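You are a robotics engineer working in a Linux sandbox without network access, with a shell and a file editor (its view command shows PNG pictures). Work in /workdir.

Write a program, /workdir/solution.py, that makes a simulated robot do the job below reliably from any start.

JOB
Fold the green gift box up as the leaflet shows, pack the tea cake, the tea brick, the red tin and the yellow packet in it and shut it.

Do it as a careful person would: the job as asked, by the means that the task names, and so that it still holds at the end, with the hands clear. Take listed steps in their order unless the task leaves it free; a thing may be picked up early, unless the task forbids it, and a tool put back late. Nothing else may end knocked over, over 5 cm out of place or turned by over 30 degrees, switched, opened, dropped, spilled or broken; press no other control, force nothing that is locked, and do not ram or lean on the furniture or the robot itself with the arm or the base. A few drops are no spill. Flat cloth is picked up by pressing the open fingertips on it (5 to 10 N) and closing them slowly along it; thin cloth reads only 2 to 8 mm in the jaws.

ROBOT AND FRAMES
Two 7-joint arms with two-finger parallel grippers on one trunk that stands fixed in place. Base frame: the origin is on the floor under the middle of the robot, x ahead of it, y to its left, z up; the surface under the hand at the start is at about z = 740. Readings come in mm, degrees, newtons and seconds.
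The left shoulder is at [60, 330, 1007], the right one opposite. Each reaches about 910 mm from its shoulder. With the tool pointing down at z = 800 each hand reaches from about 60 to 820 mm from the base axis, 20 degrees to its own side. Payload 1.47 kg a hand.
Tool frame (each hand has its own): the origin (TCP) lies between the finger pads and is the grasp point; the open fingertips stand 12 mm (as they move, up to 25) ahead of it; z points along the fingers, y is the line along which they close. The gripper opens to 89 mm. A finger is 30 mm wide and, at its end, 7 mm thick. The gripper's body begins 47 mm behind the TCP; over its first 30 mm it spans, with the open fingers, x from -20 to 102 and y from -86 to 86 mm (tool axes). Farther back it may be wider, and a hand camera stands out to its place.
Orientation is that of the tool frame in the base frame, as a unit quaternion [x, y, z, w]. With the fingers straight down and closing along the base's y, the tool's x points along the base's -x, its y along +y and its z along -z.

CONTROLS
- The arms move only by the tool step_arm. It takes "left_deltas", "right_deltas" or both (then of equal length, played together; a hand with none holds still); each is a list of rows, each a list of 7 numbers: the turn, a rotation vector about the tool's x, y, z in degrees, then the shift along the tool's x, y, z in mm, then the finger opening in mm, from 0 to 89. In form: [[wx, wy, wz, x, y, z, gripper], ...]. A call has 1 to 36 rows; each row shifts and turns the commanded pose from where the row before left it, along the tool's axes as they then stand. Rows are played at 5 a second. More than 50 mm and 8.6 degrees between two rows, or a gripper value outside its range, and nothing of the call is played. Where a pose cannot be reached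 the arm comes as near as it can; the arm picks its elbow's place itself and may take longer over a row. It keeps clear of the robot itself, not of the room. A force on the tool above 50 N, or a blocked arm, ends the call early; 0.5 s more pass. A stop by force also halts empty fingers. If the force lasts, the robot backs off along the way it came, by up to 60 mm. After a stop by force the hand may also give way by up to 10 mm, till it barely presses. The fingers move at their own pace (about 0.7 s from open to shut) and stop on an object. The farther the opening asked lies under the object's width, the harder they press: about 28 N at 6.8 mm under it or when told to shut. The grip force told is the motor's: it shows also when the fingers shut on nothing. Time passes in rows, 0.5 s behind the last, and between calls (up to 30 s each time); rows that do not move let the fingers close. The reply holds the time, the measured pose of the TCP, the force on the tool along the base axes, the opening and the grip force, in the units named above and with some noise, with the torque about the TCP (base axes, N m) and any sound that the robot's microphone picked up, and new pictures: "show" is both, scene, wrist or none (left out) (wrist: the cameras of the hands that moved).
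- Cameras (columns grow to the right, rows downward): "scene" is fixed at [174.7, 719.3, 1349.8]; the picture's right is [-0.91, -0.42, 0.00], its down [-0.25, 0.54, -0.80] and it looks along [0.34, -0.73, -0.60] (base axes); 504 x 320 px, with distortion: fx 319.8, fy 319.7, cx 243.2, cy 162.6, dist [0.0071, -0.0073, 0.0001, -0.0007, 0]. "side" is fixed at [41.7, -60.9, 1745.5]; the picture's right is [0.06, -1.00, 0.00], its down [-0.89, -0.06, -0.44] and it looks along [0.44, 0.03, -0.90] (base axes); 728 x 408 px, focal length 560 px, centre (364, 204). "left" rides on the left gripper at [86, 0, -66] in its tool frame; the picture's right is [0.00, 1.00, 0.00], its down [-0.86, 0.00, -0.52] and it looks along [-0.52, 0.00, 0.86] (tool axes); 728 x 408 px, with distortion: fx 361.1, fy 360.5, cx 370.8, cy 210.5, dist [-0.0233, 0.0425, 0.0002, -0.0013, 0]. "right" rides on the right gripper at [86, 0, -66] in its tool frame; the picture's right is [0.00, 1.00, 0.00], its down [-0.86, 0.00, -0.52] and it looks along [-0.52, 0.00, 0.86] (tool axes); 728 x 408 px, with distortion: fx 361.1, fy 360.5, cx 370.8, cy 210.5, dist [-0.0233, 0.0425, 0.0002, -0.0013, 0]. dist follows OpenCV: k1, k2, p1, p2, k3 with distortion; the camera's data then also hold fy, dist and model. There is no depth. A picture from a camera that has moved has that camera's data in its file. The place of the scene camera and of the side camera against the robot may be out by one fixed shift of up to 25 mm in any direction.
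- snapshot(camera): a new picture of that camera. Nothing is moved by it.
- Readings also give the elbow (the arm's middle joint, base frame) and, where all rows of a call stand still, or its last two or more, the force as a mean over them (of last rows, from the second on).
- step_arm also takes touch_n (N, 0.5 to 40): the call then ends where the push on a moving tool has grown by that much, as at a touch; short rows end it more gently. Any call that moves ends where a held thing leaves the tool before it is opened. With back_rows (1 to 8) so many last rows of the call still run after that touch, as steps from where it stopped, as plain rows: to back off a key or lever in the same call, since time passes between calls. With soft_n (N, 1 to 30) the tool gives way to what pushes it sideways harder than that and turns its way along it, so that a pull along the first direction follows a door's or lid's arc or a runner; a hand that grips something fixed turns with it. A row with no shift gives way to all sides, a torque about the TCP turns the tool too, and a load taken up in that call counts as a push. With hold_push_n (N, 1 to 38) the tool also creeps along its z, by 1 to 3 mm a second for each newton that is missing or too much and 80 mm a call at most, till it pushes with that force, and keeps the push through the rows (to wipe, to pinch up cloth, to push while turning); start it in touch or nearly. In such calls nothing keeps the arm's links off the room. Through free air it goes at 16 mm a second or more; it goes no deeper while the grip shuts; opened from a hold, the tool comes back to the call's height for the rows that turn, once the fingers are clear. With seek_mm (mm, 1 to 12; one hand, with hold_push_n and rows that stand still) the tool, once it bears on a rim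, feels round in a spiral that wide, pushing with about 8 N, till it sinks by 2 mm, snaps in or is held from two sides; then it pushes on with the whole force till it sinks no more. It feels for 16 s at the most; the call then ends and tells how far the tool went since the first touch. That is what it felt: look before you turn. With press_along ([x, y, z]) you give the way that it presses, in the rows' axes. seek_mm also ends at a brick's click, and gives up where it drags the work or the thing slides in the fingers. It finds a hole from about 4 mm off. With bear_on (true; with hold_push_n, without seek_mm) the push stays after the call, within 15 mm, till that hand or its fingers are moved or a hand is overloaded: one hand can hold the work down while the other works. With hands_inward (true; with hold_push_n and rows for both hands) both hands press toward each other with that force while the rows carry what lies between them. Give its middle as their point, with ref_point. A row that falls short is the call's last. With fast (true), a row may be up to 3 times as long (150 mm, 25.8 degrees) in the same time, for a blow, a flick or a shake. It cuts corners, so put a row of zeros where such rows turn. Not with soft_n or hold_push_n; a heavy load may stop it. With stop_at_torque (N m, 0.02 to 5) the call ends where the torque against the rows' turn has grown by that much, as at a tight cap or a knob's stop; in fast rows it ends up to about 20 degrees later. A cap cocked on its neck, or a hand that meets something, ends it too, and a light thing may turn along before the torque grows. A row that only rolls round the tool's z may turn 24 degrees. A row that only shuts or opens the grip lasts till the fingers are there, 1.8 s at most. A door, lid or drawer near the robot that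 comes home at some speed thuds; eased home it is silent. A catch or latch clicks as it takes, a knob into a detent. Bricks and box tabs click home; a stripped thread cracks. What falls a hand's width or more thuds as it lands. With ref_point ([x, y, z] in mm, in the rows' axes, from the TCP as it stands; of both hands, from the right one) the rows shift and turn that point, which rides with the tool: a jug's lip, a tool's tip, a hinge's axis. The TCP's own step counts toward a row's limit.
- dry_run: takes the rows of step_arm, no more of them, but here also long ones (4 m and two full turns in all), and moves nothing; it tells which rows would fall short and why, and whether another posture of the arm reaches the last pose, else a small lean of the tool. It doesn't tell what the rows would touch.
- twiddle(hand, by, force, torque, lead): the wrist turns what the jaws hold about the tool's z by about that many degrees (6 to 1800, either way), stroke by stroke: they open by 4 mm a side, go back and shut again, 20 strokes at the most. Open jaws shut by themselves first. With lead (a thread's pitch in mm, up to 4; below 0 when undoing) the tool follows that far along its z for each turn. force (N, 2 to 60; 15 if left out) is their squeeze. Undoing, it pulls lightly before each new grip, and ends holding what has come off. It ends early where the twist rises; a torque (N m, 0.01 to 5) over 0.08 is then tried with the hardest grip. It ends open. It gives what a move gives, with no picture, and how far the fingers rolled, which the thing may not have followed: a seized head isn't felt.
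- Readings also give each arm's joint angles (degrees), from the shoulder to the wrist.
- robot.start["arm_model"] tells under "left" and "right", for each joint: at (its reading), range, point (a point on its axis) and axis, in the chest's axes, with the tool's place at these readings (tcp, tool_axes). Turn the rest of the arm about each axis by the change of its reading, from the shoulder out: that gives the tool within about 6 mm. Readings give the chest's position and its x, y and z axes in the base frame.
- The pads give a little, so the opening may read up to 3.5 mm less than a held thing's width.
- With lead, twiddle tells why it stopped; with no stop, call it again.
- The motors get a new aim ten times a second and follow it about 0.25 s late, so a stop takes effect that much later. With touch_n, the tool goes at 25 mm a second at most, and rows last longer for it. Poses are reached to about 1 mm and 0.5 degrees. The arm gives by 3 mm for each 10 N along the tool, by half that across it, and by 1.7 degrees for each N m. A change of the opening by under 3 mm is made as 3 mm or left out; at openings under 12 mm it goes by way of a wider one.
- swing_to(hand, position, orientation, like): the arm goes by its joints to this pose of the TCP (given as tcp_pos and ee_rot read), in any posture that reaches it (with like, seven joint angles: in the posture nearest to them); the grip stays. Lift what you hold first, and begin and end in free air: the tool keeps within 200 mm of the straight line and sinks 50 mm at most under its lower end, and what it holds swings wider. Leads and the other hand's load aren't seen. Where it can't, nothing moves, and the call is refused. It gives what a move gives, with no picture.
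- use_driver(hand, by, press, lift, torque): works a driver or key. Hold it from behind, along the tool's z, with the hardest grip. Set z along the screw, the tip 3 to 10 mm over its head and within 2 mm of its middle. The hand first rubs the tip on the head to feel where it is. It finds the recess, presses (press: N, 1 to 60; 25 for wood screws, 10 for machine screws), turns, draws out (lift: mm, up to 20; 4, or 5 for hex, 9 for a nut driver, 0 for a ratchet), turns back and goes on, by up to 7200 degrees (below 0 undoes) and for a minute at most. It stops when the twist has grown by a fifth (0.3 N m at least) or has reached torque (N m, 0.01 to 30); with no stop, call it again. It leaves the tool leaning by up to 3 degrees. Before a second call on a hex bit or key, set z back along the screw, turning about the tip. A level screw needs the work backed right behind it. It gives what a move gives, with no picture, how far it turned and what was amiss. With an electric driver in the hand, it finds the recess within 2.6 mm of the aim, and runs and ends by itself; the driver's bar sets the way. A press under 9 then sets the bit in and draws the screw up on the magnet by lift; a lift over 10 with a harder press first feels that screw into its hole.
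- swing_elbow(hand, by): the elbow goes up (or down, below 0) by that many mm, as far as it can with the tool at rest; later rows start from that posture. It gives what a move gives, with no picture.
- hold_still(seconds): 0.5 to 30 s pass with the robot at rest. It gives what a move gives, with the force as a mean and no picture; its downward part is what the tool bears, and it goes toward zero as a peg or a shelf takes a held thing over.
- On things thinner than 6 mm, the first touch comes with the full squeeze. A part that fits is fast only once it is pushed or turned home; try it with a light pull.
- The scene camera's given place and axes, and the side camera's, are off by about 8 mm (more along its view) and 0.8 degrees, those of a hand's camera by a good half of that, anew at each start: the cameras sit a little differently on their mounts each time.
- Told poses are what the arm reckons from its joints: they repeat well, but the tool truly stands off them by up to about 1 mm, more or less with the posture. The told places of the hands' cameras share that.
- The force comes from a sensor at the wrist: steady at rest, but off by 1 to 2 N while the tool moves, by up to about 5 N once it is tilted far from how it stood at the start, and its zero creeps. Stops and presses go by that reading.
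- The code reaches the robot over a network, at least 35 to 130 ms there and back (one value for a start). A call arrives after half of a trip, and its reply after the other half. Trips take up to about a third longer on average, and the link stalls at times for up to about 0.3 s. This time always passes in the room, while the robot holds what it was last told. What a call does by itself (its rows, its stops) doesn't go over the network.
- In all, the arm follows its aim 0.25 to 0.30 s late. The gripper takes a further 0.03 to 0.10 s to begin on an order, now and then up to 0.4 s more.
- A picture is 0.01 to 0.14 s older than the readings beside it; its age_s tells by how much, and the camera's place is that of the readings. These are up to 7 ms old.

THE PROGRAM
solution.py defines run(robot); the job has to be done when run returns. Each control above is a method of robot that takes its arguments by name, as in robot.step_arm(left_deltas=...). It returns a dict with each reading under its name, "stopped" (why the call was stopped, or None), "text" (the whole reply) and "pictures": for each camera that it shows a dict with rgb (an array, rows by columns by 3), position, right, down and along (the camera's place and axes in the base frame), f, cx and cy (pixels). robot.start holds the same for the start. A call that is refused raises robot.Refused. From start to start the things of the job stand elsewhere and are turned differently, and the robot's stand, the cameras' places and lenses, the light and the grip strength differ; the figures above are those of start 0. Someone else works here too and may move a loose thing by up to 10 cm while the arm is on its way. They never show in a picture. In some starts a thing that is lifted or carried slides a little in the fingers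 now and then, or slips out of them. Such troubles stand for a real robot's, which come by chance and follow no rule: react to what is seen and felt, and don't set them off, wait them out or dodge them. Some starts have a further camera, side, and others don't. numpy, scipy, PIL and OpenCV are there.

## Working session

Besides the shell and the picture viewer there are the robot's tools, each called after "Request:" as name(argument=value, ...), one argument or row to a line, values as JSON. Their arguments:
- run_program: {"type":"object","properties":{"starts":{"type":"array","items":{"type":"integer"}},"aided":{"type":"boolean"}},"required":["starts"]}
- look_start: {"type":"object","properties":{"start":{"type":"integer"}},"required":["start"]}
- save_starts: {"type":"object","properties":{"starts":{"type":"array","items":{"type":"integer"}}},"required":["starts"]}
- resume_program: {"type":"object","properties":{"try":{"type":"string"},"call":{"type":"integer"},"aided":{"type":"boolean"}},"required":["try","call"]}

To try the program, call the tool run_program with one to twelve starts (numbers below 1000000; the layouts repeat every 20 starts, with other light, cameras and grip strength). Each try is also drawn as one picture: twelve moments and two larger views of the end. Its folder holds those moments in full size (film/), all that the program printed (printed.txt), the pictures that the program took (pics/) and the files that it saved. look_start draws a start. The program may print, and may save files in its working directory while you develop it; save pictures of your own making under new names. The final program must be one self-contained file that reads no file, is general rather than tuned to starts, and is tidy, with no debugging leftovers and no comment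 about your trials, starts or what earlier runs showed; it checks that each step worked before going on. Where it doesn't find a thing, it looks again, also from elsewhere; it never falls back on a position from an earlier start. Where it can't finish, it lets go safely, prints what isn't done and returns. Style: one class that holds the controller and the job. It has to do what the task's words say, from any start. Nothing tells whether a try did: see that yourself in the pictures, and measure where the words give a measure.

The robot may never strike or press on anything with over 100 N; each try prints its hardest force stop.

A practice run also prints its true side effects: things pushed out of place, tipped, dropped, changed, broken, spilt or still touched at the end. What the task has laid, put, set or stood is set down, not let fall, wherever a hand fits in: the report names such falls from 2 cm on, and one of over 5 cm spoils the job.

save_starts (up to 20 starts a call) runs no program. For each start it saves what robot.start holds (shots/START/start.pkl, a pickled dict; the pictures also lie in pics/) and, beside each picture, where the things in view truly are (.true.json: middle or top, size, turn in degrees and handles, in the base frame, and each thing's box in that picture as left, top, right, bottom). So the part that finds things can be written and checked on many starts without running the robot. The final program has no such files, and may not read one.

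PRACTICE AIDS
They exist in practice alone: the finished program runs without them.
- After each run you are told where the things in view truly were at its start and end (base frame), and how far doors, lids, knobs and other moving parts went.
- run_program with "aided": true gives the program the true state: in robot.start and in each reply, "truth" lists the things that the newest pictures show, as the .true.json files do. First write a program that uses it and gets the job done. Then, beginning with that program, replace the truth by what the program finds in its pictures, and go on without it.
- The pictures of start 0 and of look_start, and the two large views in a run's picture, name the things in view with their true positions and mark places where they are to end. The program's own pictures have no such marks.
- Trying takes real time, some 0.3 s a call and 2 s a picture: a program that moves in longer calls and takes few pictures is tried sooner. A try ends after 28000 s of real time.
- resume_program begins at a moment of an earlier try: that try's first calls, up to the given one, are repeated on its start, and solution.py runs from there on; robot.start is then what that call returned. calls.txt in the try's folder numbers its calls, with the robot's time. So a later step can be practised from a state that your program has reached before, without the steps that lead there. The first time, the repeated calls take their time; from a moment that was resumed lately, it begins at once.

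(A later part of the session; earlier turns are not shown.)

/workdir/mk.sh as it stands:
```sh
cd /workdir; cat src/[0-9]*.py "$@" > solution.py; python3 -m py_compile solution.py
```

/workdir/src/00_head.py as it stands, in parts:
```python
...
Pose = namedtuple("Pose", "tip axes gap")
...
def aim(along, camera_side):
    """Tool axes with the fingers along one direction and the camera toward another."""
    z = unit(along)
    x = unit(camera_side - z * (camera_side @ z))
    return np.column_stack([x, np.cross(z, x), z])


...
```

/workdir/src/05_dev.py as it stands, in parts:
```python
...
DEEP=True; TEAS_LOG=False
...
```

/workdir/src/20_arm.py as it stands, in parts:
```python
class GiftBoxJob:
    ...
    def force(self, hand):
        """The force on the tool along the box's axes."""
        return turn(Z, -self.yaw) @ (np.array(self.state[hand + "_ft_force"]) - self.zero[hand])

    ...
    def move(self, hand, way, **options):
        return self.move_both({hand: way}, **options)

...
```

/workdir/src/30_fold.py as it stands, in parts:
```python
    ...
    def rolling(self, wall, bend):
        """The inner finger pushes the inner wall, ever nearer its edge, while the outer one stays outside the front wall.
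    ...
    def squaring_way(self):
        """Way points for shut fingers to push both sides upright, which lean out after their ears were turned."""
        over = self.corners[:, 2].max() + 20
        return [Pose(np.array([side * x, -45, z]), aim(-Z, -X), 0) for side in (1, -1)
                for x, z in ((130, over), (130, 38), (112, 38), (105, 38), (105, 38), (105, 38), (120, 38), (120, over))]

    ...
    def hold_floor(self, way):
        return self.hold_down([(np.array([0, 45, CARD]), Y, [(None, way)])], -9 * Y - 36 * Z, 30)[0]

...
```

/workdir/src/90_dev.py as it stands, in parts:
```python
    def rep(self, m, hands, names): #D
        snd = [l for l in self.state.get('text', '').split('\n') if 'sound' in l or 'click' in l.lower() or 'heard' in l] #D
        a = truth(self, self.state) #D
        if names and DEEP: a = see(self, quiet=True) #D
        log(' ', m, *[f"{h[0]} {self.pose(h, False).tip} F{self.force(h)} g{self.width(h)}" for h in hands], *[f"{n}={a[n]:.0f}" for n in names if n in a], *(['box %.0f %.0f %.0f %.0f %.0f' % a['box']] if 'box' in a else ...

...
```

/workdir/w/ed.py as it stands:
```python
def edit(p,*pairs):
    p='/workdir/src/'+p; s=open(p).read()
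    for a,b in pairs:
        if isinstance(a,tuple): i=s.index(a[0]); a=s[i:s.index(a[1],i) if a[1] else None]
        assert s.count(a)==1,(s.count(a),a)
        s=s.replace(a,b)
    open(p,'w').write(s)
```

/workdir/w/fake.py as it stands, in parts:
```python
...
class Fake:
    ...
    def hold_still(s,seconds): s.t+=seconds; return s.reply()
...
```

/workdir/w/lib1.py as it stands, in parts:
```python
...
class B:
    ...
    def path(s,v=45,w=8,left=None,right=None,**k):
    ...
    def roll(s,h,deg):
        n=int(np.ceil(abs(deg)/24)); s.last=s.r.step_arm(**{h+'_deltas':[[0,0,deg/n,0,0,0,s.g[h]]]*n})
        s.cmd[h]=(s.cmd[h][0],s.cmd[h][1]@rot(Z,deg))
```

```bash
cd /workdir; grep -E "  (up|roll|jam) " runs/0[2-5]*/printed.txt | grep -v 057_ | cut -c1-230 | tail -60; grep -n "touch_n=12" runs/05[3-6]*/solution.py; cat w/res.py w/resume.py
```

```text
runs/043_start44/printed.txt:  roll l [ -3.9 -66.   23.7] F[ 2.5 -7.9 23.1] g35.7 front=105 top=19 inner=47 box 537 -6 741 -159 0
runs/043_start44/printed.txt:  roll l [ -4.6 -65.9  22.5] F[-0.1 -7.  22.4] g36.8 front=108 top=17 inner=46 box 551 -18 741 -158 0
runs/043_start44/printed.txt:  roll l [ -4.9 -66.4  23. ] F[ 2.6 -7.1 22.6] g36.0 front=107 top=16 inner=48 box 563 -23 741 -157 0
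runs/045_start40/printed.txt:  up l [ -0.7 -90.2  80.5] F[ 0.6 -1.1  0.6] g45.2 front=91 top=7 inner=32 right side=83 left side=74 right front ear=93 left front ear=93 box 446 86 741 178 0
runs/045_start40/printed.txt:  roll l [ -1.2 -64.   45.8] F[0.5 0.2 7.7] g48.8 front=86 top=11 inner=78 right side=83 left side=78 right front ear=93 left front ear=91 box 446 86 741 178 0
runs/045_start40/printed.txt:  roll l [ -2.7 -71.2  14.6] F[ 1.1 -9.  13.2] g38.6 front=90 top=7 inner=80 right side=82 left side=78 right front ear=93 left front ear=93 box 446 86 741 178 0
runs/045_start40/printed.txt:  up l [ -0.2 -65.2  25.5] F[ 0.5 -0.3  1.4] g35.5 front=22 top=6 inner=148 right side=83 left side=79 right front ear=92 left front ear=92 box 446 84 741 178 0
runs/045_start40/printed.txt:  roll l [ -0.2 -65.2  25.5] F[ 0.5 -0.3  1.4] g35.5 front=22 top=6 inner=148 right side=83 left side=79 right front ear=92 left front ear=92 box 446 84 741 178 0
runs/045_start40/printed.txt:  roll l [ -0.5 -67.2  10.1] F[ 0.9 -1.   4.7] g31.2 front=16 top=20 inner=155 right side=83 left side=79 right front ear=92 left front ear=92 box 446 84 741 178 0
runs/045_start40/printed.txt:  up l [ -0.7 -65.6  36.5] F[-0.4 -0.4  1.2] g37.1 front=31 top=11 inner=131 right side=83 left side=79 right front ear=92 left front ear=92 box 446 88 741 178 0
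runs/045_start40/printed.txt:  roll l [ -0.7 -65.6  36.5] F[-0.4 -0.4  1.2] g37.1 front=31 top=11 inner=131 right side=83 left side=79 right front ear=92 left front ear=92 box 446 88 741 178 0
runs/045_start40/printed.txt:  roll l [ -0.9 -68.2  11.7] F[ 1.  -0.7  3.5] g30.8 front=15 top=18 inner=154 right side=83 left side=79 right front ear=92 left front ear=92 box 446 88 741 178 0
runs/045_start40/printed.txt:  up l [ -0.8 -64.4  35. ] F[-0.5 -0.5  1. ] g37.1 front=29 top=11 inner=133 right side=83 left side=79 right front ear=92 left front ear=92 box 445 88 741 178 0
runs/045_start40/printed.txt:  roll l [ -0.8 -64.4  35. ] F[-0.5 -0.5  1. ] g37.1 front=29 top=11 inner=133 right side=83 left side=79 right front ear=92 left front ear=92 box 445 88 741 178 0
runs/045_start40/printed.txt:  roll l [ -0.1 -68.3  11.1] F[-0.7 -0.5  3.7] g30.4 front=14 top=19 inner=154 right side=83 left side=79 right front ear=92 left front ear=92 box 445 89 741 178 0
runs/046_start40/printed.txt:  up l [  0.4 -84.9  75.4] F[ 0.7 -1.4  0.5] g45.6 front=91 top=18 inner=29 right side=83 left side=74 right front ear=93 left front ear=96 box 446 86 741 178 0
runs/046_start40/printed.txt:  roll l [  0.3 -64.3  45. ] F[0.9 1.6 6. ] g48.0 front=86 top=30 inner=68 right side=82 left side=80 right front ear=93 left front ear=95 box 446 86 741 178 0
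runs/046_start40/printed.txt:  roll l [ -0.2 -63.8  18.8] F[ 4.9  1.2 20.5] g46.8 front=89 top=27 inner=109 right side=84 left side=84 right front ear=90 left front ear=90 box 446 86 741 178 0
runs/048_start40/printed.txt:  up l [  0.1 -84.9  59.2] F[ 0.7 -1.   1.6] g56.2 front=85 top=55 inner=25 right side=83 left side=77 right front ear=93 left front ear=104 box 446 86 741 178 0
runs/048_start40/printed.txt:  roll l [ -0.  -72.1  44.8] F[0.7 0.3 3.5] g57.3 front=86 top=64 inner=32 right side=84 left side=84 right front ear=91 left front ear=106 box 446 86 741 178 0
runs/048_start40/printed.txt:  roll l [ -1.1 -67.   11.2] F[0.5 1.3 2.9] g31.2 front=90 top=97 inner=51 right side=90 left side=90 right front ear=91 left front ear=91 box 446 86 741 178 0
runs/050_start40/printed.txt:  roll l [ -0.2 -68.1   9.4] F[ 1.6 -0.   1.3] g30.8 r [ 0.9 44.5 10.8] F[-1.4  0.1  3.7] g29.6 front=89 top=97 inner=54 right side=90 left side=90 box 446 87 741 178 0
runs/054_start40/printed.txt:  up l [ -0.3 -85.7  58.3] F[ 0.7 -0.9  2.2] g56.6 front=85 top=55 inner=25 right side=82 left side=77 right front ear=93 left front ear=104 box 446 86 741 177 0
runs/054_start40/printed.txt:  roll l [ -0.2 -73.6  43.4] F[-0.5 -0.2  2.8] g58.1 front=81 top=64 inner=30 right side=84 left side=83 right front ear=88 left front ear=103 box 446 86 741 177 0
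runs/054_start40/printed.txt:  roll l [ -2.6 -71.5  13.8] F[ 1.1 -7.8 11.8] g37.1 front=90 top=64 inner=26 right side=86 left side=87 right front ear=94 left front ear=93 box 446 86 741 177 0
runs/055_start40/printed.txt:  up l [ -0.2 -86.4  58.5] F[ 0.5 -1.4  1.8] g55.8 front=82 top=58 inner=27 right side=89 left side=86 right front ear=93 left front ear=93 box 446 86 741 178 0
runs/055_start40/printed.txt:  roll l [ -0.9 -67.2  11.6] F[-0.7  0.4  4.5] g30.8 front=90 top=98 inner=50 right side=90 left side=90 right front ear=91 left front ear=92 box 446 86 741 178 0
runs/055_start40/solution.py:1159:        rolled = self.move(hand, roll, step=4, touch_n=12)
runs/056_start40/solution.py:1187:        if not self.move(hand, roll, step=4, touch_n=12):
import sys,glob,pickle,base64,os
d=glob.glob('/workdir/runs/%s_*'%sys.argv[1])[0]
fs=sorted(glob.glob(d+'/**/state_*.pkl',recursive=True))
calls=[l.split() for l in open(d+'/calls.txt') if l[0].isdigit()]
def call(f):
    t=float(f[-10:-4]); return max(int(c[0]) for c in calls if float(c[1])<t+1.5 and c[3]=='snapshot')
if len(sys.argv)<3:
    for f in fs:
        s=pickle.load(open(f,'rb')); print(f[-10:-4],call(f),' '.join('%s=%.0f'%(''.join(w[0] for w in k.split()) if ' ' in k else k,v) for k,v in s['belief'].items() if abs(v)>1),s['set_down'])
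else:
    f=min(fs,key=lambda f:abs(float(f[-10:-4])-float(sys.argv[2])))
    src=open('/workdir/w/full.py').read().replace("    b.work()","""    import base64
    d=pickle.loads(base64.b64decode(%r))
    for k in ('table','table_edge','mounts','tints','set_down'): setattr(b,k,d[k])
    b.locked=d.get('locked',dict(LOCKED) if d['belief']['front']>80 else {}); d['belief'].update(b.locked)
    b.believe(d['belief']); b.leaflet=Match(*d['leaflet']); b.teas={k:Match(*v) for k,v in d['teas'].items()}
    b.sights=[b.sight(h) for h in HANDS]
    %s"""%(base64.b64encode(open(f,'rb').read()),sys.argv[3] if len(sys.argv)>3 else 'b.work()'))
    open('/workdir/w/resume.py','w').write(src); os.system('sh /workdir/mk.sh w/resume.py'); print(os.path.basename(d),'call',call(f))

class Tap:
    def __init__(s,r): s.r=r; s.job=None
    def __getattr__(s,n): return getattr(s.r,n)
    def snapshot(s,camera):
        o=s.r.snapshot(camera=camera); truth(s.job,o); return o
def run(robot):
    t=Tap(robot); b=t.job=GiftBoxJob(t); truth(b,robot.start)
    import base64
    d=pickle.loads(base64.b64decode(b'gASVxgUAAAAAAAB9lCiMBXRhYmxllEdAhyJm0mcWCYwKdGFibGVfZWRnZZRLxowGbW91bnRzlH2UKIwEbGVmdJSMFm51bXB5Ll9jb3JlLm11bHRpYXJyYXmUjAxfcmVjb25zdHJ1Y3SUk5SMBW51bXB5lIwHbmRhcnJheZSTlEsAhZRDAWKUh5RSlChLAUsGhZRoCYwFZHR5cGWUk5SMAmY4lImIh5RSlChLA4wBPJROTk5K/////0r/////SwB0lGKJQzDNzMzMzMwSwAAAAAAAAPg/MzMzMzMzEcAzMzMzMzPTv5qZmZmZmbm/mpmZmZmZyb+UdJRijAVyaWdodJRoCGgLSwCFlGgNh5RSlChLAUsGhZRoFYlDMGZmZmZmZuY/MzMzMzMzIkAzMzMzMzPjP5qZmZmZmbm/MzMzMzMz47+amZmZmZnJP5R0lGJ1jAV0aW50c5R9lCiMBGxlZnSUaAhoC0sAhZRoDYeUUpQoSwFLA4WUaBKMAmY0lImIh5RSlChLA2gWTk5OSv////9K/////0sAdJRiiUMMNpRXP/cSWj+4fEs/lHSUYowFcmlnaHSUaAhoC0sAhZRoDYeUUpQoSwFLA4WUaCqJQww8iG8/f1lvPyy+Yj+UdJRidYwIc2V0X2Rvd26UfZQojAh0ZWEgY2FrZZSIjAl0ZWEgYnJpY2uUiIwHcmVkIHRpbpSIjA15ZWxsb3cgcGFja2V0lIh1jAZiZWxpZWaUfZQojAF4lGgGjAZzY2FsYXKUk5RoEowCZjiUiYiHlFKUKEsDaBZOTk5K/////0r/////SwB0lGJDCBgQvJA6dHxAlIaUUpSMAXmUaD9oQkMIuoNNJIdUVUCUhpRSlIwDeWF3lGg/aEJDCLkZ8wOaHWZAlIaUUpSMBWZyb250lGg/aEJDCGs3sLoctlVAlIaUUpSMA3RvcJRoP2hCQwj+J1021hhIQJSGlFKUjAVpbm5lcpRoP2hCQwgoFxv/fqw9QJSGlFKUjARiYWNrlEcAAAAAAAAAAIwDbGlklEcAAAAAAAAAAIwEdHVja5RoP2hCQwj7LiFVehhWQJSGlFKUjApyaWdodCBzaWRllGg/aEJDCFvjmyO4MVVAlIaUUpSMCWxlZnQgc2lkZZRoP2hCQwhlaEzYNMhWQJSGlFKUjA9yaWdodCBmcm9udCBlYXKUaD9oQkMIsL1xDaB/VkCUhpRSlIwObGVmdCBmcm9udCBlYXKUaD9oQkMIAAAAAACAVkCUhpRSlIwOcmlnaHQgYmFjayBlYXKUaD9oQkMIES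Bor+e+WUCUhpRSlIwNbGVmdCBiYWNrIGVhcpRoP2hCQwiTcOtJI+JWQJSGlFKUjApyaWdodCB3aW5nlGg/aEJDCIX22WDhXlVAlIaUUpSMCWxlZnQgd2luZ5RoP2hCQwjFgFvbZ6NVQJSGlFKUdYwHbGVhZmxldJRHP+reLqAAAABoCGgLSwCFlGgNh5RSlChLAUsChZRoEowCaTiUiYiHlFKUKEsDaBZOTk5K/////0r/////SwB0lGKJQxCOAgAAAAAAAHwAAAAAAAAAlHSUYkfAKAAAAAAAAIeUjAR0ZWFzlH2UKGg3Rz/qLAuAAAAAaAhoC0sAhZRoDYeUUpQoSwFLAoWUaEKJQxAeRdEqRcB+QHamjFQ4FV1AlHSUYkcAAAAAAAAAAIeUaDhHP+tmCYAAAABoCGgLSwCFlGgNh5RSlChLAUsChZRoQolDEBgF9ZOcXHpA9q5WUTkVXUCUdJRiR0BWgAAAAAAAh5RoOUc/5jsxIAAAAGgIaAtLAIWUaA2HlFKUKEsBSwKFlGhCiUMQKS2v4QLHfkD6gxh1qV5IQJR0lGJHAAAAAAAAAACHlGg6Rz/oB23gAAAAaAhoC0sAhZRoDYeUUpQoSwFLAoWUaEKJQxDbANEe+QB6QDs7EWwC0UhAlHSUYmg/aEJDCEC1+cJTowfAlIaUUpSHlHV1Lg=='))
    for k in ('table','table_edge','mounts','tints','set_down'): setattr(b,k,d[k])
    b.locked=d.get('locked',dict(LOCKED) if d['belief']['front']>80 else {}); d['belief'].update(b.locked)
    b.believe(d['belief']); b.leaflet=Match(*d['leaflet']); b.teas={k:Match(*v) for k,v in d['teas'].items()}
    b.sights=[b.sight(h) for h in HANDS]
    try: b.work()
    except Failure as e: print('FAILED',e)
    log('end t=%.0f cpu=%.0f'%(b.state['time_s'],time.process_time()))
```

View /workdir/runs/057_start46/film.png

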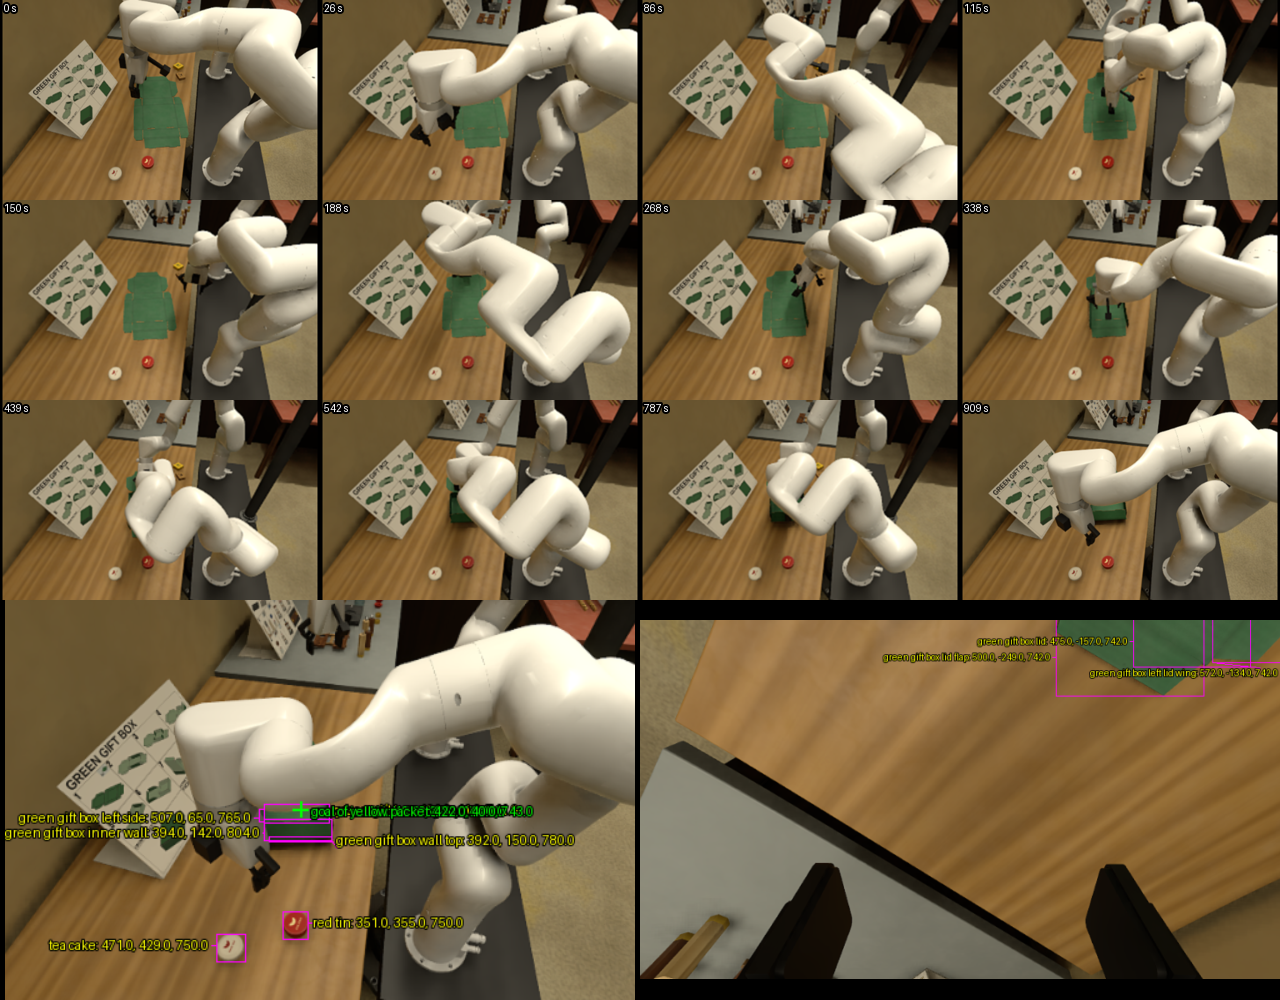

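```bash
cd /workdir/w; python3 res.py 057_start46 2>&1 | head -3; sed -i "s#glob.glob('/workdir/runs/%s_\*'%sys.argv\[1\])#sorted(glob.glob('/workdir/runs/%s*'%sys.argv[1].replace('.','_start')))#" res.py; python3 res.py 057.46; python3 - <<'E'
import sys; sys.path.insert(0,'/workdir/w')
from ed import edit
edit('30_fold.py',("""        if not self.move(hand, roll, step=4, touch_n=12):""","""        if DEEP: #D
            for a in range(90, 151, 6): #D
                self.move(hand, [self.rolling(90, a)], step=4); self.rep('r%d' % a, [hand], names) #D
                if np.linalg.norm(self.force(hand)) > 16: break #D
        if not self.move(hand, roll[-1:] if DEEP else roll, step=4, touch_n=12):"""))
E
python3 res.py 057.46 471 "b.insist(b.steps()[4])"
```

```text
Traceback (most recent call last):
  File "/workdir/w/res.py", line 2, in <module>
    d=glob.glob('/workdir/runs/%s_*'%sys.argv[1])[0]
0093.1 31 x=350 y=92 yaw=195 {}
0125.8 52 x=413 y=62 yaw=195 {}
0164.1 75 x=413 y=62 yaw=195 {}
0193.3 96 x=423 y=48 yaw=195 {}
0260.6 128 x=423 y=49 yaw=195 rs=83 rfe=-5 rbe=-5 {}
0322.9 159 x=423 y=49 yaw=195 rs=83 ls=82 rfe=-5 rbe=-4 {}
0398.7 184 x=423 y=49 yaw=195 rs=75 ls=71 rfe=-6 lfe=-1 rbe=89 lbe=92 {}
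0471.0 210 x=423 y=49 yaw=195 rs=73 ls=72 rfe=87 lfe=87 rbe=89 lbe=92 {}
0554.8 244 x=423 y=48 yaw=195 front=44 top=2 inner=67 rs=84 ls=83 rfe=84 lfe=85 rbe=90 lbe=93 {}
0640.4 271 x=424 y=45 yaw=195 front=43 top=47 inner=28 rs=83 ls=83 rfe=85 lfe=86 rbe=90 lbe=93 {}
0731.4 299 x=424 y=43 yaw=195 front=43 top=48 inner=25 rs=83 ls=83 rfe=86 lfe=87 rbe=90 lbe=93 {}
0812.8 327 x=423 y=42 yaw=195 front=45 top=43 inner=27 rs=83 ls=83 rfe=86 lfe=87 rbe=90 lbe=93 {}
0892.0 355 x=423 y=42 yaw=195 front=44 top=49 inner=22 rs=83 ls=84 rfe=87 lfe=87 rbe=89 lbe=93 {}
057_start46 call 210
```

```bash
cd /workdir/w; python3 res.py 057.46 471 "b.fold_front()"
```

```text
057_start46 call 210
```

Request:
resume_program(
  try="057_start46",
  call=210,
  aided=true,
)

```text
start 46: the program crashed; ended at 563 s after 56 calls; force stops 0; side effects: gift box is still touched; gift box front is still touched; gift box roll is still touched; gift box inner is still touched; picture: runs/058_start46/film.png
truly, at the start (base frame, mm): green gift box middle [349.0, 91.0, 741.0], turned -165.0 degrees; tea cake middle [471.0, 429.0, 750.0], turned -97.0 degrees; green gift box inside top [349.0, 89.0, 743.0], turned -165.0 degrees; tea brick middle [277.0, -245.0, 749.0], turned 121.0 degrees; red tin middle [351.0, 355.0, 750.0], turned -97.0 degrees; yellow packet middle [303.0, -339.0, 750.0], turned -128.0 degrees; green gift box lid middle [403.0, -107.0, 741.0], turned to 0.0 degrees (shut 90.0, open 0.0); green gift box left lid wing middle [500.0, -84.0, 741.0], turned to 0.0 degrees (shut 90.0, open 0.0); green gift box lid flap middle [427.0, -199.0, 741.0], turned to 0.0 degrees (shut 90.0, open 0.0); green gift box back wall middle [376.0, -11.0,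 741.0], turned to -0.0 degrees (shut 90.0, open 0.0); green gift box left back ear middle [482.0, 19.0, 741.0], turned to 0.0 degrees (shut 90.0, open 0.0); green gift box right lid wing middle [307.0, -136.0, 741.0], turned to 0.0 degrees (shut 90.0, open 0.0); green gift box right back ear middle [270.0, -39.0, 741.0], turned to 0.0 degrees (shut 90.0, open 0.0); green gift box left front ear middle [427.0, 223.0, 741.0], turned to -0.0 degrees (shut 90.0, open 0.0); green gift box left side middle [455.0, 120.0, 741.0], turned to 0.0 degrees (shut 90.0, open 0.0); green gift box front wall middle [322.0, 193.0, 741.0], turned to -0.0 degrees (shut 90.0, open 0.0)
truly, at the end (base frame, mm): green gift box middle [422.0, 49.0, 741.0], turned -164.0 degrees; tea cake middle [471.0, 429.0, 750.0], turned -97.0 degrees; green gift box inside top [423.0, 47.0, 743.0], turned -164.0 degrees; tea brick middle [277.0, -245.0, 749.0], turned 121.0 degrees; red tin middle [351.0, 355.0, 750.0], turned -97.0 degrees; yellow packet middle [303.0, -339.0, 750.0], turned -128.0 degrees; green gift box front wall middle [400.0, 127.0, 765.0], turned to 90.7 degrees (shut 90.0, open 0.0); green gift box wall top middle [401.0, 124.0, 789.0], turned to 78.2 degrees (shut 90.0, open 0.0); green gift box inner wall middle [408.0, 99.0, 783.0], turned to 27.7 degrees (shut 90.0, open 0.0); green gift box back wall middle [450.0, -53.0, 742.0], turned to 0.4 degrees (shut 90.0, open 0.0); green gift box left front ear middle [458.0, 137.0, 766.0], turned to 95.1 degrees (shut 90.0, open 0.0); green gift box right front ear middle [346.0, 106.0, 766.0], turned to 94.9 degrees (shut 90.0, open 0.0); green gift box right back ear middle [385.0, -43.0, 766.0], turned to 88.7 degrees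 (shut 90.0, open 0.0); green gift box left back ear middle [502.0, -9.0, 766.0], turned to 91.9 degrees (shut 90.0, open 0.0); green gift box right side middle [338.0, 26.0, 765.0], turned to 87.9 degrees (shut 90.0, open 0.0); green gift box left side middle [506.0, 72.0, 765.0], turned to 87.9 degrees (shut 90.0, open 0.0)
truly, parts that move: green gift box lid turns from 90 (shut) to 0 (open) degrees: 0 at the start, -0.2 to 0.4 on the way, -0.2 at the end; green gift box left lid wing turns from 90 (shut) to 0 (open) degrees: 0 at the start, 0 to 0.3 on the way, 0.2 at the end; green gift box lid flap turns from 90 (shut) to 0 (open) degrees: 0 at the start, 0 to 0.5 on the way, 0.4 at the end; green gift box back wall turns from 90 (shut) to 0 (open) degrees: -0 at the start, -0.1 to 0.4 on the way, 0.4 at the end; green gift box left back ear turns from 90 (shut) to 0 (open) degrees: 0 at the start, -11 to 157 on the way, 91.9 at the end; green gift box right lid wing turns from 90 (shut) to 0 (open) degrees: 0 at the start, 0 to 0.2 on the way, 0.2 at the end; green gift box right back ear turns from 90 (shut) to 0 (open) degrees: 0 at the start, -17.5 to 154.1 on the way, 88.7 at the end; green gift box left front ear turns from 90 (shut) to 0 (open) degrees: -0 at the start, -11.1 to 151.4 on the way, 95.1 at the end
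ear=88 left front ear=89 box 422 50 741 -165 0
  up l [  0.2 -84.8  58.4] F[ 0.7 -1.   2.4] g55.6 front=77 top=65 inner=28 right side=82 left side=83 right front ear=92 left front ear=90 box 422 50 741 -165 0
  r90 l [  0.  -77.6  53.7] F[ 0.4 -0.   4.5] g56.3 front=79 top=62 inner=33 right side=83 left side=83 right front ear=94 left front ear=92 box 422 50 741 -165 0
  r96 l [  0.  -74.1  51.1] F[0.6 0.4 4.6] g56.7 front=78 top=62 inner=36 right side=83 left side=83 right front ear=93 left front ear=91 box 422 50 741 -165 0
  r102 l [  0.1 -71.9  46.6] F[0.5 1.4 5.1] g57.7 front=74 top=62 inner=37 right side=83 left side=84 right front ear=88 left front ear=87 box 422 50 741 -165 0
  r108 l [ -0.1 -71.8  42.5] F[ 0.5 -0.4  5.9] g58.4 front=73 top=63 inner=37 right side=84 left side=84 right front ear=87 left front ear=87 box 422 50 741 -165 0
  r114 l [ -0.4 -66.6  37.8] F[ 0.6 -9.1 10.4] g41.3 front=91 top=59 inner=30 right side=84 left side=84 right front ear=105 left front ear=98 box 422 50 741 -165 0
  r120 l [ -0.3 -65.7  34.6] F[ 1.8 -9.  12.5] g44.1 front=91 top=59 inner=31 right side=84 left side=84 right front ear=105 left front ear=98 box 422 50 741 -165 0
  r126 l [ -0.9 -66.   30.4] F[ -0.1 -10.1  14.4] g45.1 front=91 top=58 inner=32 right side=84 left side=84 right front ear=104 left front ear=98 box 422 50 741 -165 0
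  roll l [ -1.8 -72.3  13.9] F[  0.8 -12.8  16.4] g38.8 front=92 top=58 inner=32 right side=84 left side=84 right front ear=104 left front ear=104 box 422 50 741 -165 0
  clamp l [ -1.7 -74.8  10.1] F[-0.9  0.4 13. ] g38.8 front=87 top=60 inner=39 box 422 49 741 -164 0
  clamp l [ -0.4 -77.1  11. ] F[ 1.5 -3.7 18.3] g32.9 front=88 top=65 inner=39 box 422 49 741 -164 0
  clamp l [ -0.4 -76.9  11. ] F[ 1.9 -5.4 18.2] g30.8 front=89 top=67 inner=37 box 422 49 741 -164 0
  clamp l [  0.4 -77.3  10. ] F[ 2.4 -4.5 15.8] g30.1 front=91 top=73 inner=32 box 422 49 741 -164 0
Traceback (most recent call last):
  File "solution.py", line 1523, in run
    b.fold_front()
    ~~~~~~~~~~~~^^
  File "solution.py", line 1227, in fold_front
    self.clamp(hand)
    ~~~~~~~~~~^^^^^^
  File "solution.py", line 1216, in clamp
    raise Failure("the inner wall sticks on the floor")
<run_path>.Failure: the inner wall sticks on the floor
```

```bash
cd /workdir; head -16 runs/058_start46/printed.txt | cut -c1-220; ls runs/058_start46/pics | head -80 | tr '\n' ' '; grep -n "def rolling" -A12 runs/048_start40/solution.py | head -40
```

```text
wall 08:48:15
pair 26 ('right', 22, 23, 41, 0, 1, 0)
  hover mis 0.004 vs truth 0.9 -0.3 0.2 vs last 0.2 -1.2 -0.1
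  press r [ 1.5 44.5  9.4] F[-0.8  7.9 37.5] g31.1 box 422 49 741 -165 0
  hover mis 0.008 vs truth 2.0 0.9 0.7 vs last 1.3 1.0 0.5
  square l [  -0.  -168.1   54. ] F[ 0.1  0.2 -0.1] g56.0 front=-0 top=1 inner=-0 right side=85 left side=83 right front ear=88 left front ear=89 box 422 49 741 -165 0
  preload l [  -0.1 -151.3    2.8] F[ -2.2 -12.4   1.1] g58.4 box 422 49 741 -165 0
  preload l [  -0.1 -151.     2.6] F[ -2.3 -14.2   1.5] g58.8 box 422 49 741 -165 0
  first l [   0.7 -130.6   49.4] F[-0.5 -8.2  7.5] g58.1 inner=50 front=-0 top=11 box 422 49 741 -165 0
   laden [-0.1 -2.5  0.3] [-0.1 -0.2  0.2]
  pinch l [  0.5 -90.   47.4] F[-0.6 -0.6  0.1] g3.1 front=81 top=5 inner=5 right side=84 left side=83 right front ear=88 left front ear=89 box 422 49 741 -165 0
  behind l [   0.4 -169.1   57.7] F[-0.1 -0.1  0.3] g55.6 front=36 top=45 inner=15 right side=82 left side=83 right front ear=88 left front ear=89 box 422 50 741 -165 0
  up l [  0.2 -84.8  58.4] F[ 0.7 -1.   2.4] g55.6 front=77 top=65 inner=28 right side=82 left side=83 right front ear=92 left front ear=90 box 422 50 741 -165 0
  r90 l [  0.  -77.6  53.7] F[ 0.4 -0.   4.5] g56.3 front=79 top=62 inner=33 right side=83 left side=83 right front ear=94 left front ear=92 box 422 50 741 -165 0
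  r96 l [  0.  -74.1  51.1] F[0.6 0.4 4.6] g56.7 front=78 top=62 inner=36 right side=83 left side=83 right front ear=93 left front ear=91 box 422 50 741 -165 0
  r102 l [  0.1 -71.9  46.6] F[0.5 1.4 5.1] g57.7 front=74 top=62 inner=37 right side=83 left side=84 right front ear=88 left front ear=87 box 422 50 741 -165 0
248_right.json 248_right.png 249_left.json 249_left.png 250_right.json 250_right.png 253_right.json 253_right.png 260_left.json 260_left.png 263_scene.json 263_scene.png 269_scene.json 269_scene.png 274_scene.json 274_scene.png 277_scene.json 277_scene.png 279_scene.json 279_scene.png 281_scene.json 281_scene.png 283_scene.json 283_scene.png 285_scene.json 285_scene.png 287_scene.json 287_scene.png 289_scene.json 289_scene.png 291_scene.json 291_scene.png 293_scene.json 293_scene.png 295_scene.json 295_scene.png 298_scene.json 298_scene.png 300_scene.json 300_scene.png 302_scene.json 302_scene.png 304_scene.json 304_scene.png 1079:    def rolling(self, wall, bend):
1080-        """The inner finger pushes the inner wall, ever nearer its edge, while the outer one stays outside the front wall.
1081-
1082-        wall is the front wall's angle, bend that of the two creases along its top together.
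1083-        """
1084-        lengths = (47.1, 6.7, np.interp(bend, [80, 110, 150], [24, 34, 43]), 4.5)
1085-        pad = FRONT.crease - 3 * (Y + Z) + sum(length * self.forward_at(wall + angle)
1086-                                               for length, angle in zip(lengths, (0, min(0.8 * bend, 97), bend, bend - 90)))
1087-        gap = 56 if bend < 110 else pad[1] - FRONT.crease[1] + CARD / 2
1088-        return Pose(pad - gap / 2 * Y, aim(-Z, -X), gap)
1089-
1090-    def fold_front(self):
1091-        """Raises the front wall, rolls the inner wall over the ears and pinches the two together till the tabs take.
```

```bash
cd /workdir; for r in runs/04[0-5]* runs/03[0-9]*; do grep -E "second.*side|look.* rs=" $r/printed.txt | head -4 | cut -c1-200 | sed "s#^#$(basename $r) #"; done | tail -70
```

```text
043_start44   second r [51.4  0.1 29.8] F[-0.3  0.4  0.3] g16.8 right side=0 box 530 -9 741 -160 0
043_start44   second r [51.3 -0.2 32.8] F[1.3 0.9 4.1] g17.1 right side=129 box 533 -8 741 -160 0
043_start44   look mis 0.002 vs truth -0.8 -0.6 -0.1 vs last 2.8 -0.0 -0.2 rs=77/77
043_start44   second l [-53.   -0.6  28.8] F[-5.1 -0.3  1.8] g17.8 left side=134 box 531 -9 741 -160 0
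044_start40   second l [44.7 -0.1 24.5] F[14.3 -5.6 21.6] g18.3 right side=147 box 446 86 741 177 0
044_start40   look mis 0.003 vs truth 0.0 -0.4 -0.2 vs last 3.4 1.5 -0.5 rs=87/93 rfe=0/-36 rbe=0/-36
044_start40   second r [-52.    0.5  27.1] F[-8.1  1.2 11. ] g17.9 left side=142 box 445 86 741 177 0
044_start40   look mis 0.003 vs truth 0.1 -0.4 -0.1 vs last -0.4 -5.8 0.9 rs=86/93 ls=80/142 rfe=0/-36 lfe=0/-12 rbe=0/-36 lbe=0/-13
045_start40   look mis 0.002 vs truth 0.2 0.8 0.3 vs last 0.8 1.0 0.4 rs=89/83 ls=78/77 rfe=-38/-36 lfe=-13/-12 rbe=95/94 lbe=92/154
045_start40   look mis 0.001 vs truth 0.1 0.2 0.3 vs last -0.1 -0.6 -0.0 rs=87/82 ls=74/74 rfe=91/93 lfe=92/93 rbe=95/94 lbe=91/90
045_start40   second l [ -0.3 -85.   80.9] F[ 0.8 -2.3  1.1] g40.2 front=51 top=12 inner=43 right side=82 left side=74 right front ear=93 left front ear=93 box 446 86 741 178 0
045_start40   look mis 0.001 vs truth 1.2 0.5 -0.6 vs last 0.1 -2.7 0.1 front=42/51 top=68/2 inner=105/49 rs=85/83 ls=80/79 rfe=90/92 lfe=90/92 rbe=95/94 lbe=91/90
```

```bash
cd /workdir/w; cat > ../src/95_exp.py <<'E'

    def exp1(self): #D
        names = ['right side', 'left side', 'right front ear', 'left front ear'] #D
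        hand = self.hold_floor(self.squaring_way()) #D
        P = lambda x, z, y=-45: Pose(np.array([x, y, z]), aim(-Z, -X), 0) #D
        for side in (1, -1): #D
            self.move(hand, [P(side * 130, 80), P(side * 130, 38)]) #D
            for x, wait in ((105, 1), (102, 1), (100, 1), (97, 1), (97, 25)): #D
                self.move(hand, [P(side * 112, 38), P(side * x, 38)], step=4) #D
                self.state = self.robot.hold_still(seconds=wait) #D
                self.rep('in %d' % x, [hand], names) #D
                self.move(hand, [P(side * 114, 38)], step=2) #D
                self.rep('   out', [hand], names) #D
            self.state = self.robot.hold_still(seconds=20) #D
            self.rep('   later', [hand], names) #D
            self.move(hand, [P(side * 130, 38), P(side * 130, 80)]) #D
E
python3 res.py 057.46 471 "b.exp1()"
```

```text
057_start46 call 210
```

Request:
resume_program(
  try="057_start46",
  call=210,
  aided=true,
)

```text
start 46: the program ran to its end; ended at 636 s after 69 calls; force stops 0; side effects: gift box is still touched; picture: runs/059_start46/film.png
truly, at the start (base frame, mm): green gift box middle [349.0, 91.0, 741.0], turned -165.0 degrees; tea cake middle [471.0, 429.0, 750.0], turned -97.0 degrees; green gift box inside top [349.0, 89.0, 743.0], turned -165.0 degrees; tea brick middle [277.0, -245.0, 749.0], turned 121.0 degrees; red tin middle [351.0, 355.0, 750.0], turned -97.0 degrees; yellow packet middle [303.0, -339.0, 750.0], turned -128.0 degrees; green gift box lid middle [403.0, -107.0, 741.0], turned to 0.0 degrees (shut 90.0, open 0.0); green gift box left lid wing middle [500.0, -84.0, 741.0], turned to 0.0 degrees (shut 90.0, open 0.0); green gift box lid flap middle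 [427.0, -199.0, 741.0], turned to 0.0 degrees (shut 90.0, open 0.0); green gift box back wall middle [376.0, -11.0, 741.0], turned to -0.0 degrees (shut 90.0, open 0.0); green gift box left back ear middle [482.0, 19.0, 741.0], turned to 0.0 degrees (shut 90.0, open 0.0); green gift box right lid wing middle [307.0, -136.0, 741.0], turned to 0.0 degrees (shut 90.0, open 0.0); green gift box right back ear middle [270.0, -39.0, 741.0], turned to 0.0 degrees (shut 90.0, open 0.0); green gift box left front ear middle [427.0, 223.0, 741.0], turned to -0.0 degrees (shut 90.0, open 0.0); green gift box left side middle [455.0, 120.0, 741.0], turned to 0.0 degrees (shut 90.0, open 0.0); green gift box front wall middle [322.0, 193.0, 741.0], turned to -0.0 degrees (shut 90.0, open 0.0)
truly, at the end (base frame, mm): green gift box middle [420.0, 53.0, 741.0], turned -164.0 degrees; tea cake middle [471.0, 429.0, 750.0], turned -97.0 degrees; green gift box inside top [421.0, 51.0, 743.0], turned -164.0 degrees; tea brick middle [277.0, -245.0, 749.0], turned 121.0 degrees; red tin middle [351.0, 355.0, 750.0], turned -97.0 degrees; yellow packet middle [303.0, -339.0, 750.0], turned -128.0 degrees; green gift box back wall middle [449.0, -48.0, 742.0], turned to 0.4 degrees (shut 90.0, open 0.0); green gift box right back ear middle [382.0, -41.0, 767.0], turned to 87.6 degrees (shut 90.0, open 0.0); green gift box left back ear middle [502.0, -4.0, 768.0], turned to 91.9 degrees (shut 90.0, open 0.0); green gift box left side middle [506.0, 77.0, 765.0], turned to 82.8 degrees (shut 90.0, open 0.0); green gift box right side middle [335.0, 28.0, 765.0], turned to 84.3 degrees (shut 90.0, open 0.0); green gift box left front ear middle [457.0, 145.0, 768.0], turned to 88.6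 degrees (shut 90.0, open 0.0); green gift box right front ear middle [341.0, 112.0, 768.0], turned to 88.2 degrees (shut 90.0, open 0.0); green gift box lid middle [477.0, -145.0, 742.0], turned to -0.4 degrees (shut 90.0, open 0.0); green gift box front wall middle [391.0, 154.0, 742.0], turned to 0.0 degrees (shut 90.0, open 0.0); green gift box right lid wing middle [382.0, -175.0, 742.0], turned to 0.2 degrees (shut 90.0, open 0.0)
truly, parts that move: green gift box lid turns from 90 (shut) to 0 (open) degrees: 0 at the start, -0.4 to 0 on the way, -0.4 at the end; green gift box left lid wing turns from 90 (shut) to 0 (open) degrees: 0 at the start, 0 to 0.2 on the way, 0.2 at the end; green gift box lid flap turns from 90 (shut) to 0 (open) degrees: 0 at the start, 0 to 0 on the way, 0 at the end; green gift box back wall turns from 90 (shut) to 0 (open) degrees: -0 at the start, -0 to 0.4 on the way, 0.4 at the end; green gift box left back ear turns from 90 (shut) to 0 (open) degrees: 0 at the start, 0 to 92 on the way, 91.9 at the end; green gift box right lid wing turns from 90 (shut) to 0 (open) degrees: 0 at the start, 0 to 0.2 on the way, 0.2 at the end; green gift box right back ear turns from 90 (shut) to 0 (open) degrees: 0 at the start, 0 to 90.2 on the way, 87.6 at the end; green gift box left front ear turns from 90 (shut) to 0 (open) degrees: -0 at the start, -0 to 88.7 on the way, 88.6 at the end
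eft side=72 right front ear=88 left front ear=89 box 422 50 741 -165 0
     out l [114.4 -45.7  38.1] F[ 0.1  0.1 -0.1] g0.0 right side=84 left side=72 right front ear=88 left front ear=89 box 422 50 741 -165 0
  in 97 l [101.2 -46.2  37.9] F[ 7.7 -1.9  2. ] g0.0 right side=92 left side=72 right front ear=88 left front ear=89 box 423 50 741 -165 0
     out l [113.9 -45.2  37.6] F[-0.2 -0.  -0.1] g0.0 right side=84 left side=72 right front ear=88 left front ear=89 box 423 50 741 -165 0
  in 97 l [ 99.9 -46.3  37.6] F[ 5.4 -2.4  1.3] g0.0 right side=92 left side=72 right front ear=88 left front ear=89 box 424 51 741 -165 0
     out l [113.8 -45.4  37.7] F[0.3 0.  0. ] g0.0 right side=84 left side=72 right front ear=88 left front ear=89 box 424 51 741 -165 0
     later l [113.7 -45.5  37.7] F[ 0.4 -0.2  0.1] g0.0 right side=84 left side=72 right front ear=88 left front ear=89 box 423 52 741 -165 0
  in 105 l [-105.1  -46.6   36.8] F[-0.6 -0.3  0.2] g0.0 right side=84 left side=90 right front ear=88 left front ear=89 box 423 52 741 -165 0
     out l [-113.8  -46.2   37.4] F[ 0.  -0.3  0.1] g0.0 right side=84 left side=83 right front ear=88 left front ear=89 box 423 52 741 -165 0
  in 102 l [-103.5  -46.6   37. ] F[-2.9  0.6  0. ] g0.0 right side=84 left side=92 right front ear=88 left front ear=89 box 423 52 741 -165 0
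     out l [-114.4  -45.6   37.1] F[ 0.2  0.  -0.1] g0.0 right side=84 left side=83 right front ear=88 left front ear=89 box 423 52 741 -165 0
  in 100 l [-103.2  -46.9   37. ] F[-5.1 -0.7  0. ] g0.0 right side=84 left side=92 right front ear=88 left front ear=89 box 423 52 741 -165 0
     out l [-114.   -46.    37.2] F[ 0.4 -0.2 -0.1] g0.0 right side=84 left side=83 right front ear=88 left front ear=89 box 423 52 741 -165 0
  in 97 l [-101.5  -47.5   37.4] F[-7.6 -1.5  0.2] g0.0 right side=84 left side=92 right front ear=88 left front ear=89 box 422 52 741 -164 0
     out l [-114.3  -46.3   37.2] F[ 0.4 -0.1  0.1] g0.0 right side=84 left side=83 right front ear=88 left front ear=89 box 422 52 741 -164 0
  in 97 l [-100.1  -47.4   37.9] F[-4.8 -1.8  0.8] g0.0 right side=84 left side=92 right front ear=88 left front ear=89 box 420 53 741 -164 0
     out l [-113.9  -46.3   36.3] F[0.1 0.1 0. ] g0.0 right side=84 left side=83 right front ear=88 left front ear=89 box 420 53 741 -164 0
     later l [-113.7  -46.3   36.4] F[0.  0.1 0. ] g0.0 right side=84 left side=83 right front ear=88 left front ear=89 box 420 53 741 -164 0
end t=636 cpu=4 08:58:31
```

```bash
cd /workdir; cut -c1-200 runs/059*/printed.txt
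```

```text
wall 08:55:44
pair 27 ('right', 22, 24, 68, 0, 1, 0)
  hover mis 0.003 vs truth 0.9 -0.4 0.2 vs last 0.2 -1.4 -0.0
  press r [ 2.6 43.1  8.3] F[ 2.7  8.6 36.2] g31.8 box 422 49 741 -165 0
  hover mis 0.009 vs truth 2.4 1.4 0.7 vs last 1.7 1.4 0.4
  in 105 l [105.3 -44.8  37.7] F[ 0.6 -0.2 -0.1] g0.0 right side=88 left side=72 right front ear=88 left front ear=89 box 422 49 741 -165 0
     out l [114.3 -45.3  37.5] F[-0.1 -0.2 -0.1] g0.0 right side=84 left side=72 right front ear=88 left front ear=89 box 422 49 741 -165 0
  in 102 l [102.7 -45.3  37.4] F[0.3 0.  0.1] g0.0 right side=91 left side=72 right front ear=88 left front ear=89 box 422 49 741 -165 0
     out l [114.5 -45.   37.4] F[-0.2  0.1  0.1] g0.0 right side=84 left side=72 right front ear=88 left front ear=89 box 422 49 741 -165 0
  in 100 l [101.8 -45.2  37.9] F[ 3.2 -0.1  1. ] g0.0 right side=92 left side=72 right front ear=88 left front ear=89 box 422 50 741 -165 0
     out l [114.4 -45.7  38.1] F[ 0.1  0.1 -0.1] g0.0 right side=84 left side=72 right front ear=88 left front ear=89 box 422 50 741 -165 0
  in 97 l [101.2 -46.2  37.9] F[ 7.7 -1.9  2. ] g0.0 right side=92 left side=72 right front ear=88 left front ear=89 box 423 50 741 -165 0
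     out l [113.9 -45.2  37.6] F[-0.2 -0.  -0.1] g0.0 right side=84 left side=72 right front ear=88 left front ear=89 box 423 50 741 -165 0
  in 97 l [ 99.9 -46.3  37.6] F[ 5.4 -2.4  1.3] g0.0 right side=92 left side=72 right front ear=88 left front ear=89 box 424 51 741 -165 0
     out l [113.8 -45.4  37.7] F[0.3 0.  0. ] g0.0 right side=84 left side=72 right front ear=88 left front ear=89 box 424 51 741 -165 0
     later l [113.7 -45.5  37.7] F[ 0.4 -0.2  0.1] g0.0 right side=84 left side=72 right front ear=88 left front ear=89 box 423 52 741 -165 0
  in 105 l [-105.1  -46.6   36.8] F[-0.6 -0.3  0.2] g0.0 right side=84 left side=90 right front ear=88 left front ear=89 box 423 52 741 -165 0
     out l [-113.8  -46.2   37.4] F[ 0.  -0.3  0.1] g0.0 right side=84 left side=83 right front ear=88 left front ear=89 box 423 52 741 -165 0
  in 102 l [-103.5  -46.6   37. ] F[-2.9  0.6  0. ] g0.0 right side=84 left side=92 right front ear=88 left front ear=89 box 423 52 741 -165 0
     out l [-114.4  -45.6   37.1] F[ 0.2  0.  -0.1] g0.0 right side=84 left side=83 right front ear=88 left front ear=89 box 423 52 741 -165 0
  in 100 l [-103.2  -46.9   37. ] F[-5.1 -0.7  0. ] g0.0 right side=84 left side=92 right front ear=88 left front ear=89 box 423 52 741 -165 0
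     out l [-114.   -46.    37.2] F[ 0.4 -0.2 -0.1] g0.0 right side=84 left side=83 right front ear=88 left front ear=89 box 423 52 741 -165 0
  in 97 l [-101.5  -47.5   37.4] F[-7.6 -1.5  0.2] g0.0 right side=84 left side=92 right front ear=88 left front ear=89 box 422 52 741 -164 0
     out l [-114.3  -46.3   37.2] F[ 0.4 -0.1  0.1] g0.0 right side=84 left side=83 right front ear=88 left front ear=89 box 422 52 741 -164 0
  in 97 l [-100.1  -47.4   37.9] F[-4.8 -1.8  0.8] g0.0 right side=84 left side=92 right front ear=88 left front ear=89 box 420 53 741 -164 0
     out l [-113.9  -46.3   36.3] F[0.1 0.1 0. ] g0.0 right side=84 left side=83 right front ear=88 left front ear=89 box 420 53 741 -164 0
     later l [-113.7  -46.3   36.4] F[0.  0.1 0. ] g0.0 right side=84 left side=83 right front ear=88 left front ear=89 box 420 53 741 -164 0
end t=636 cpu=4 08:58:31
```

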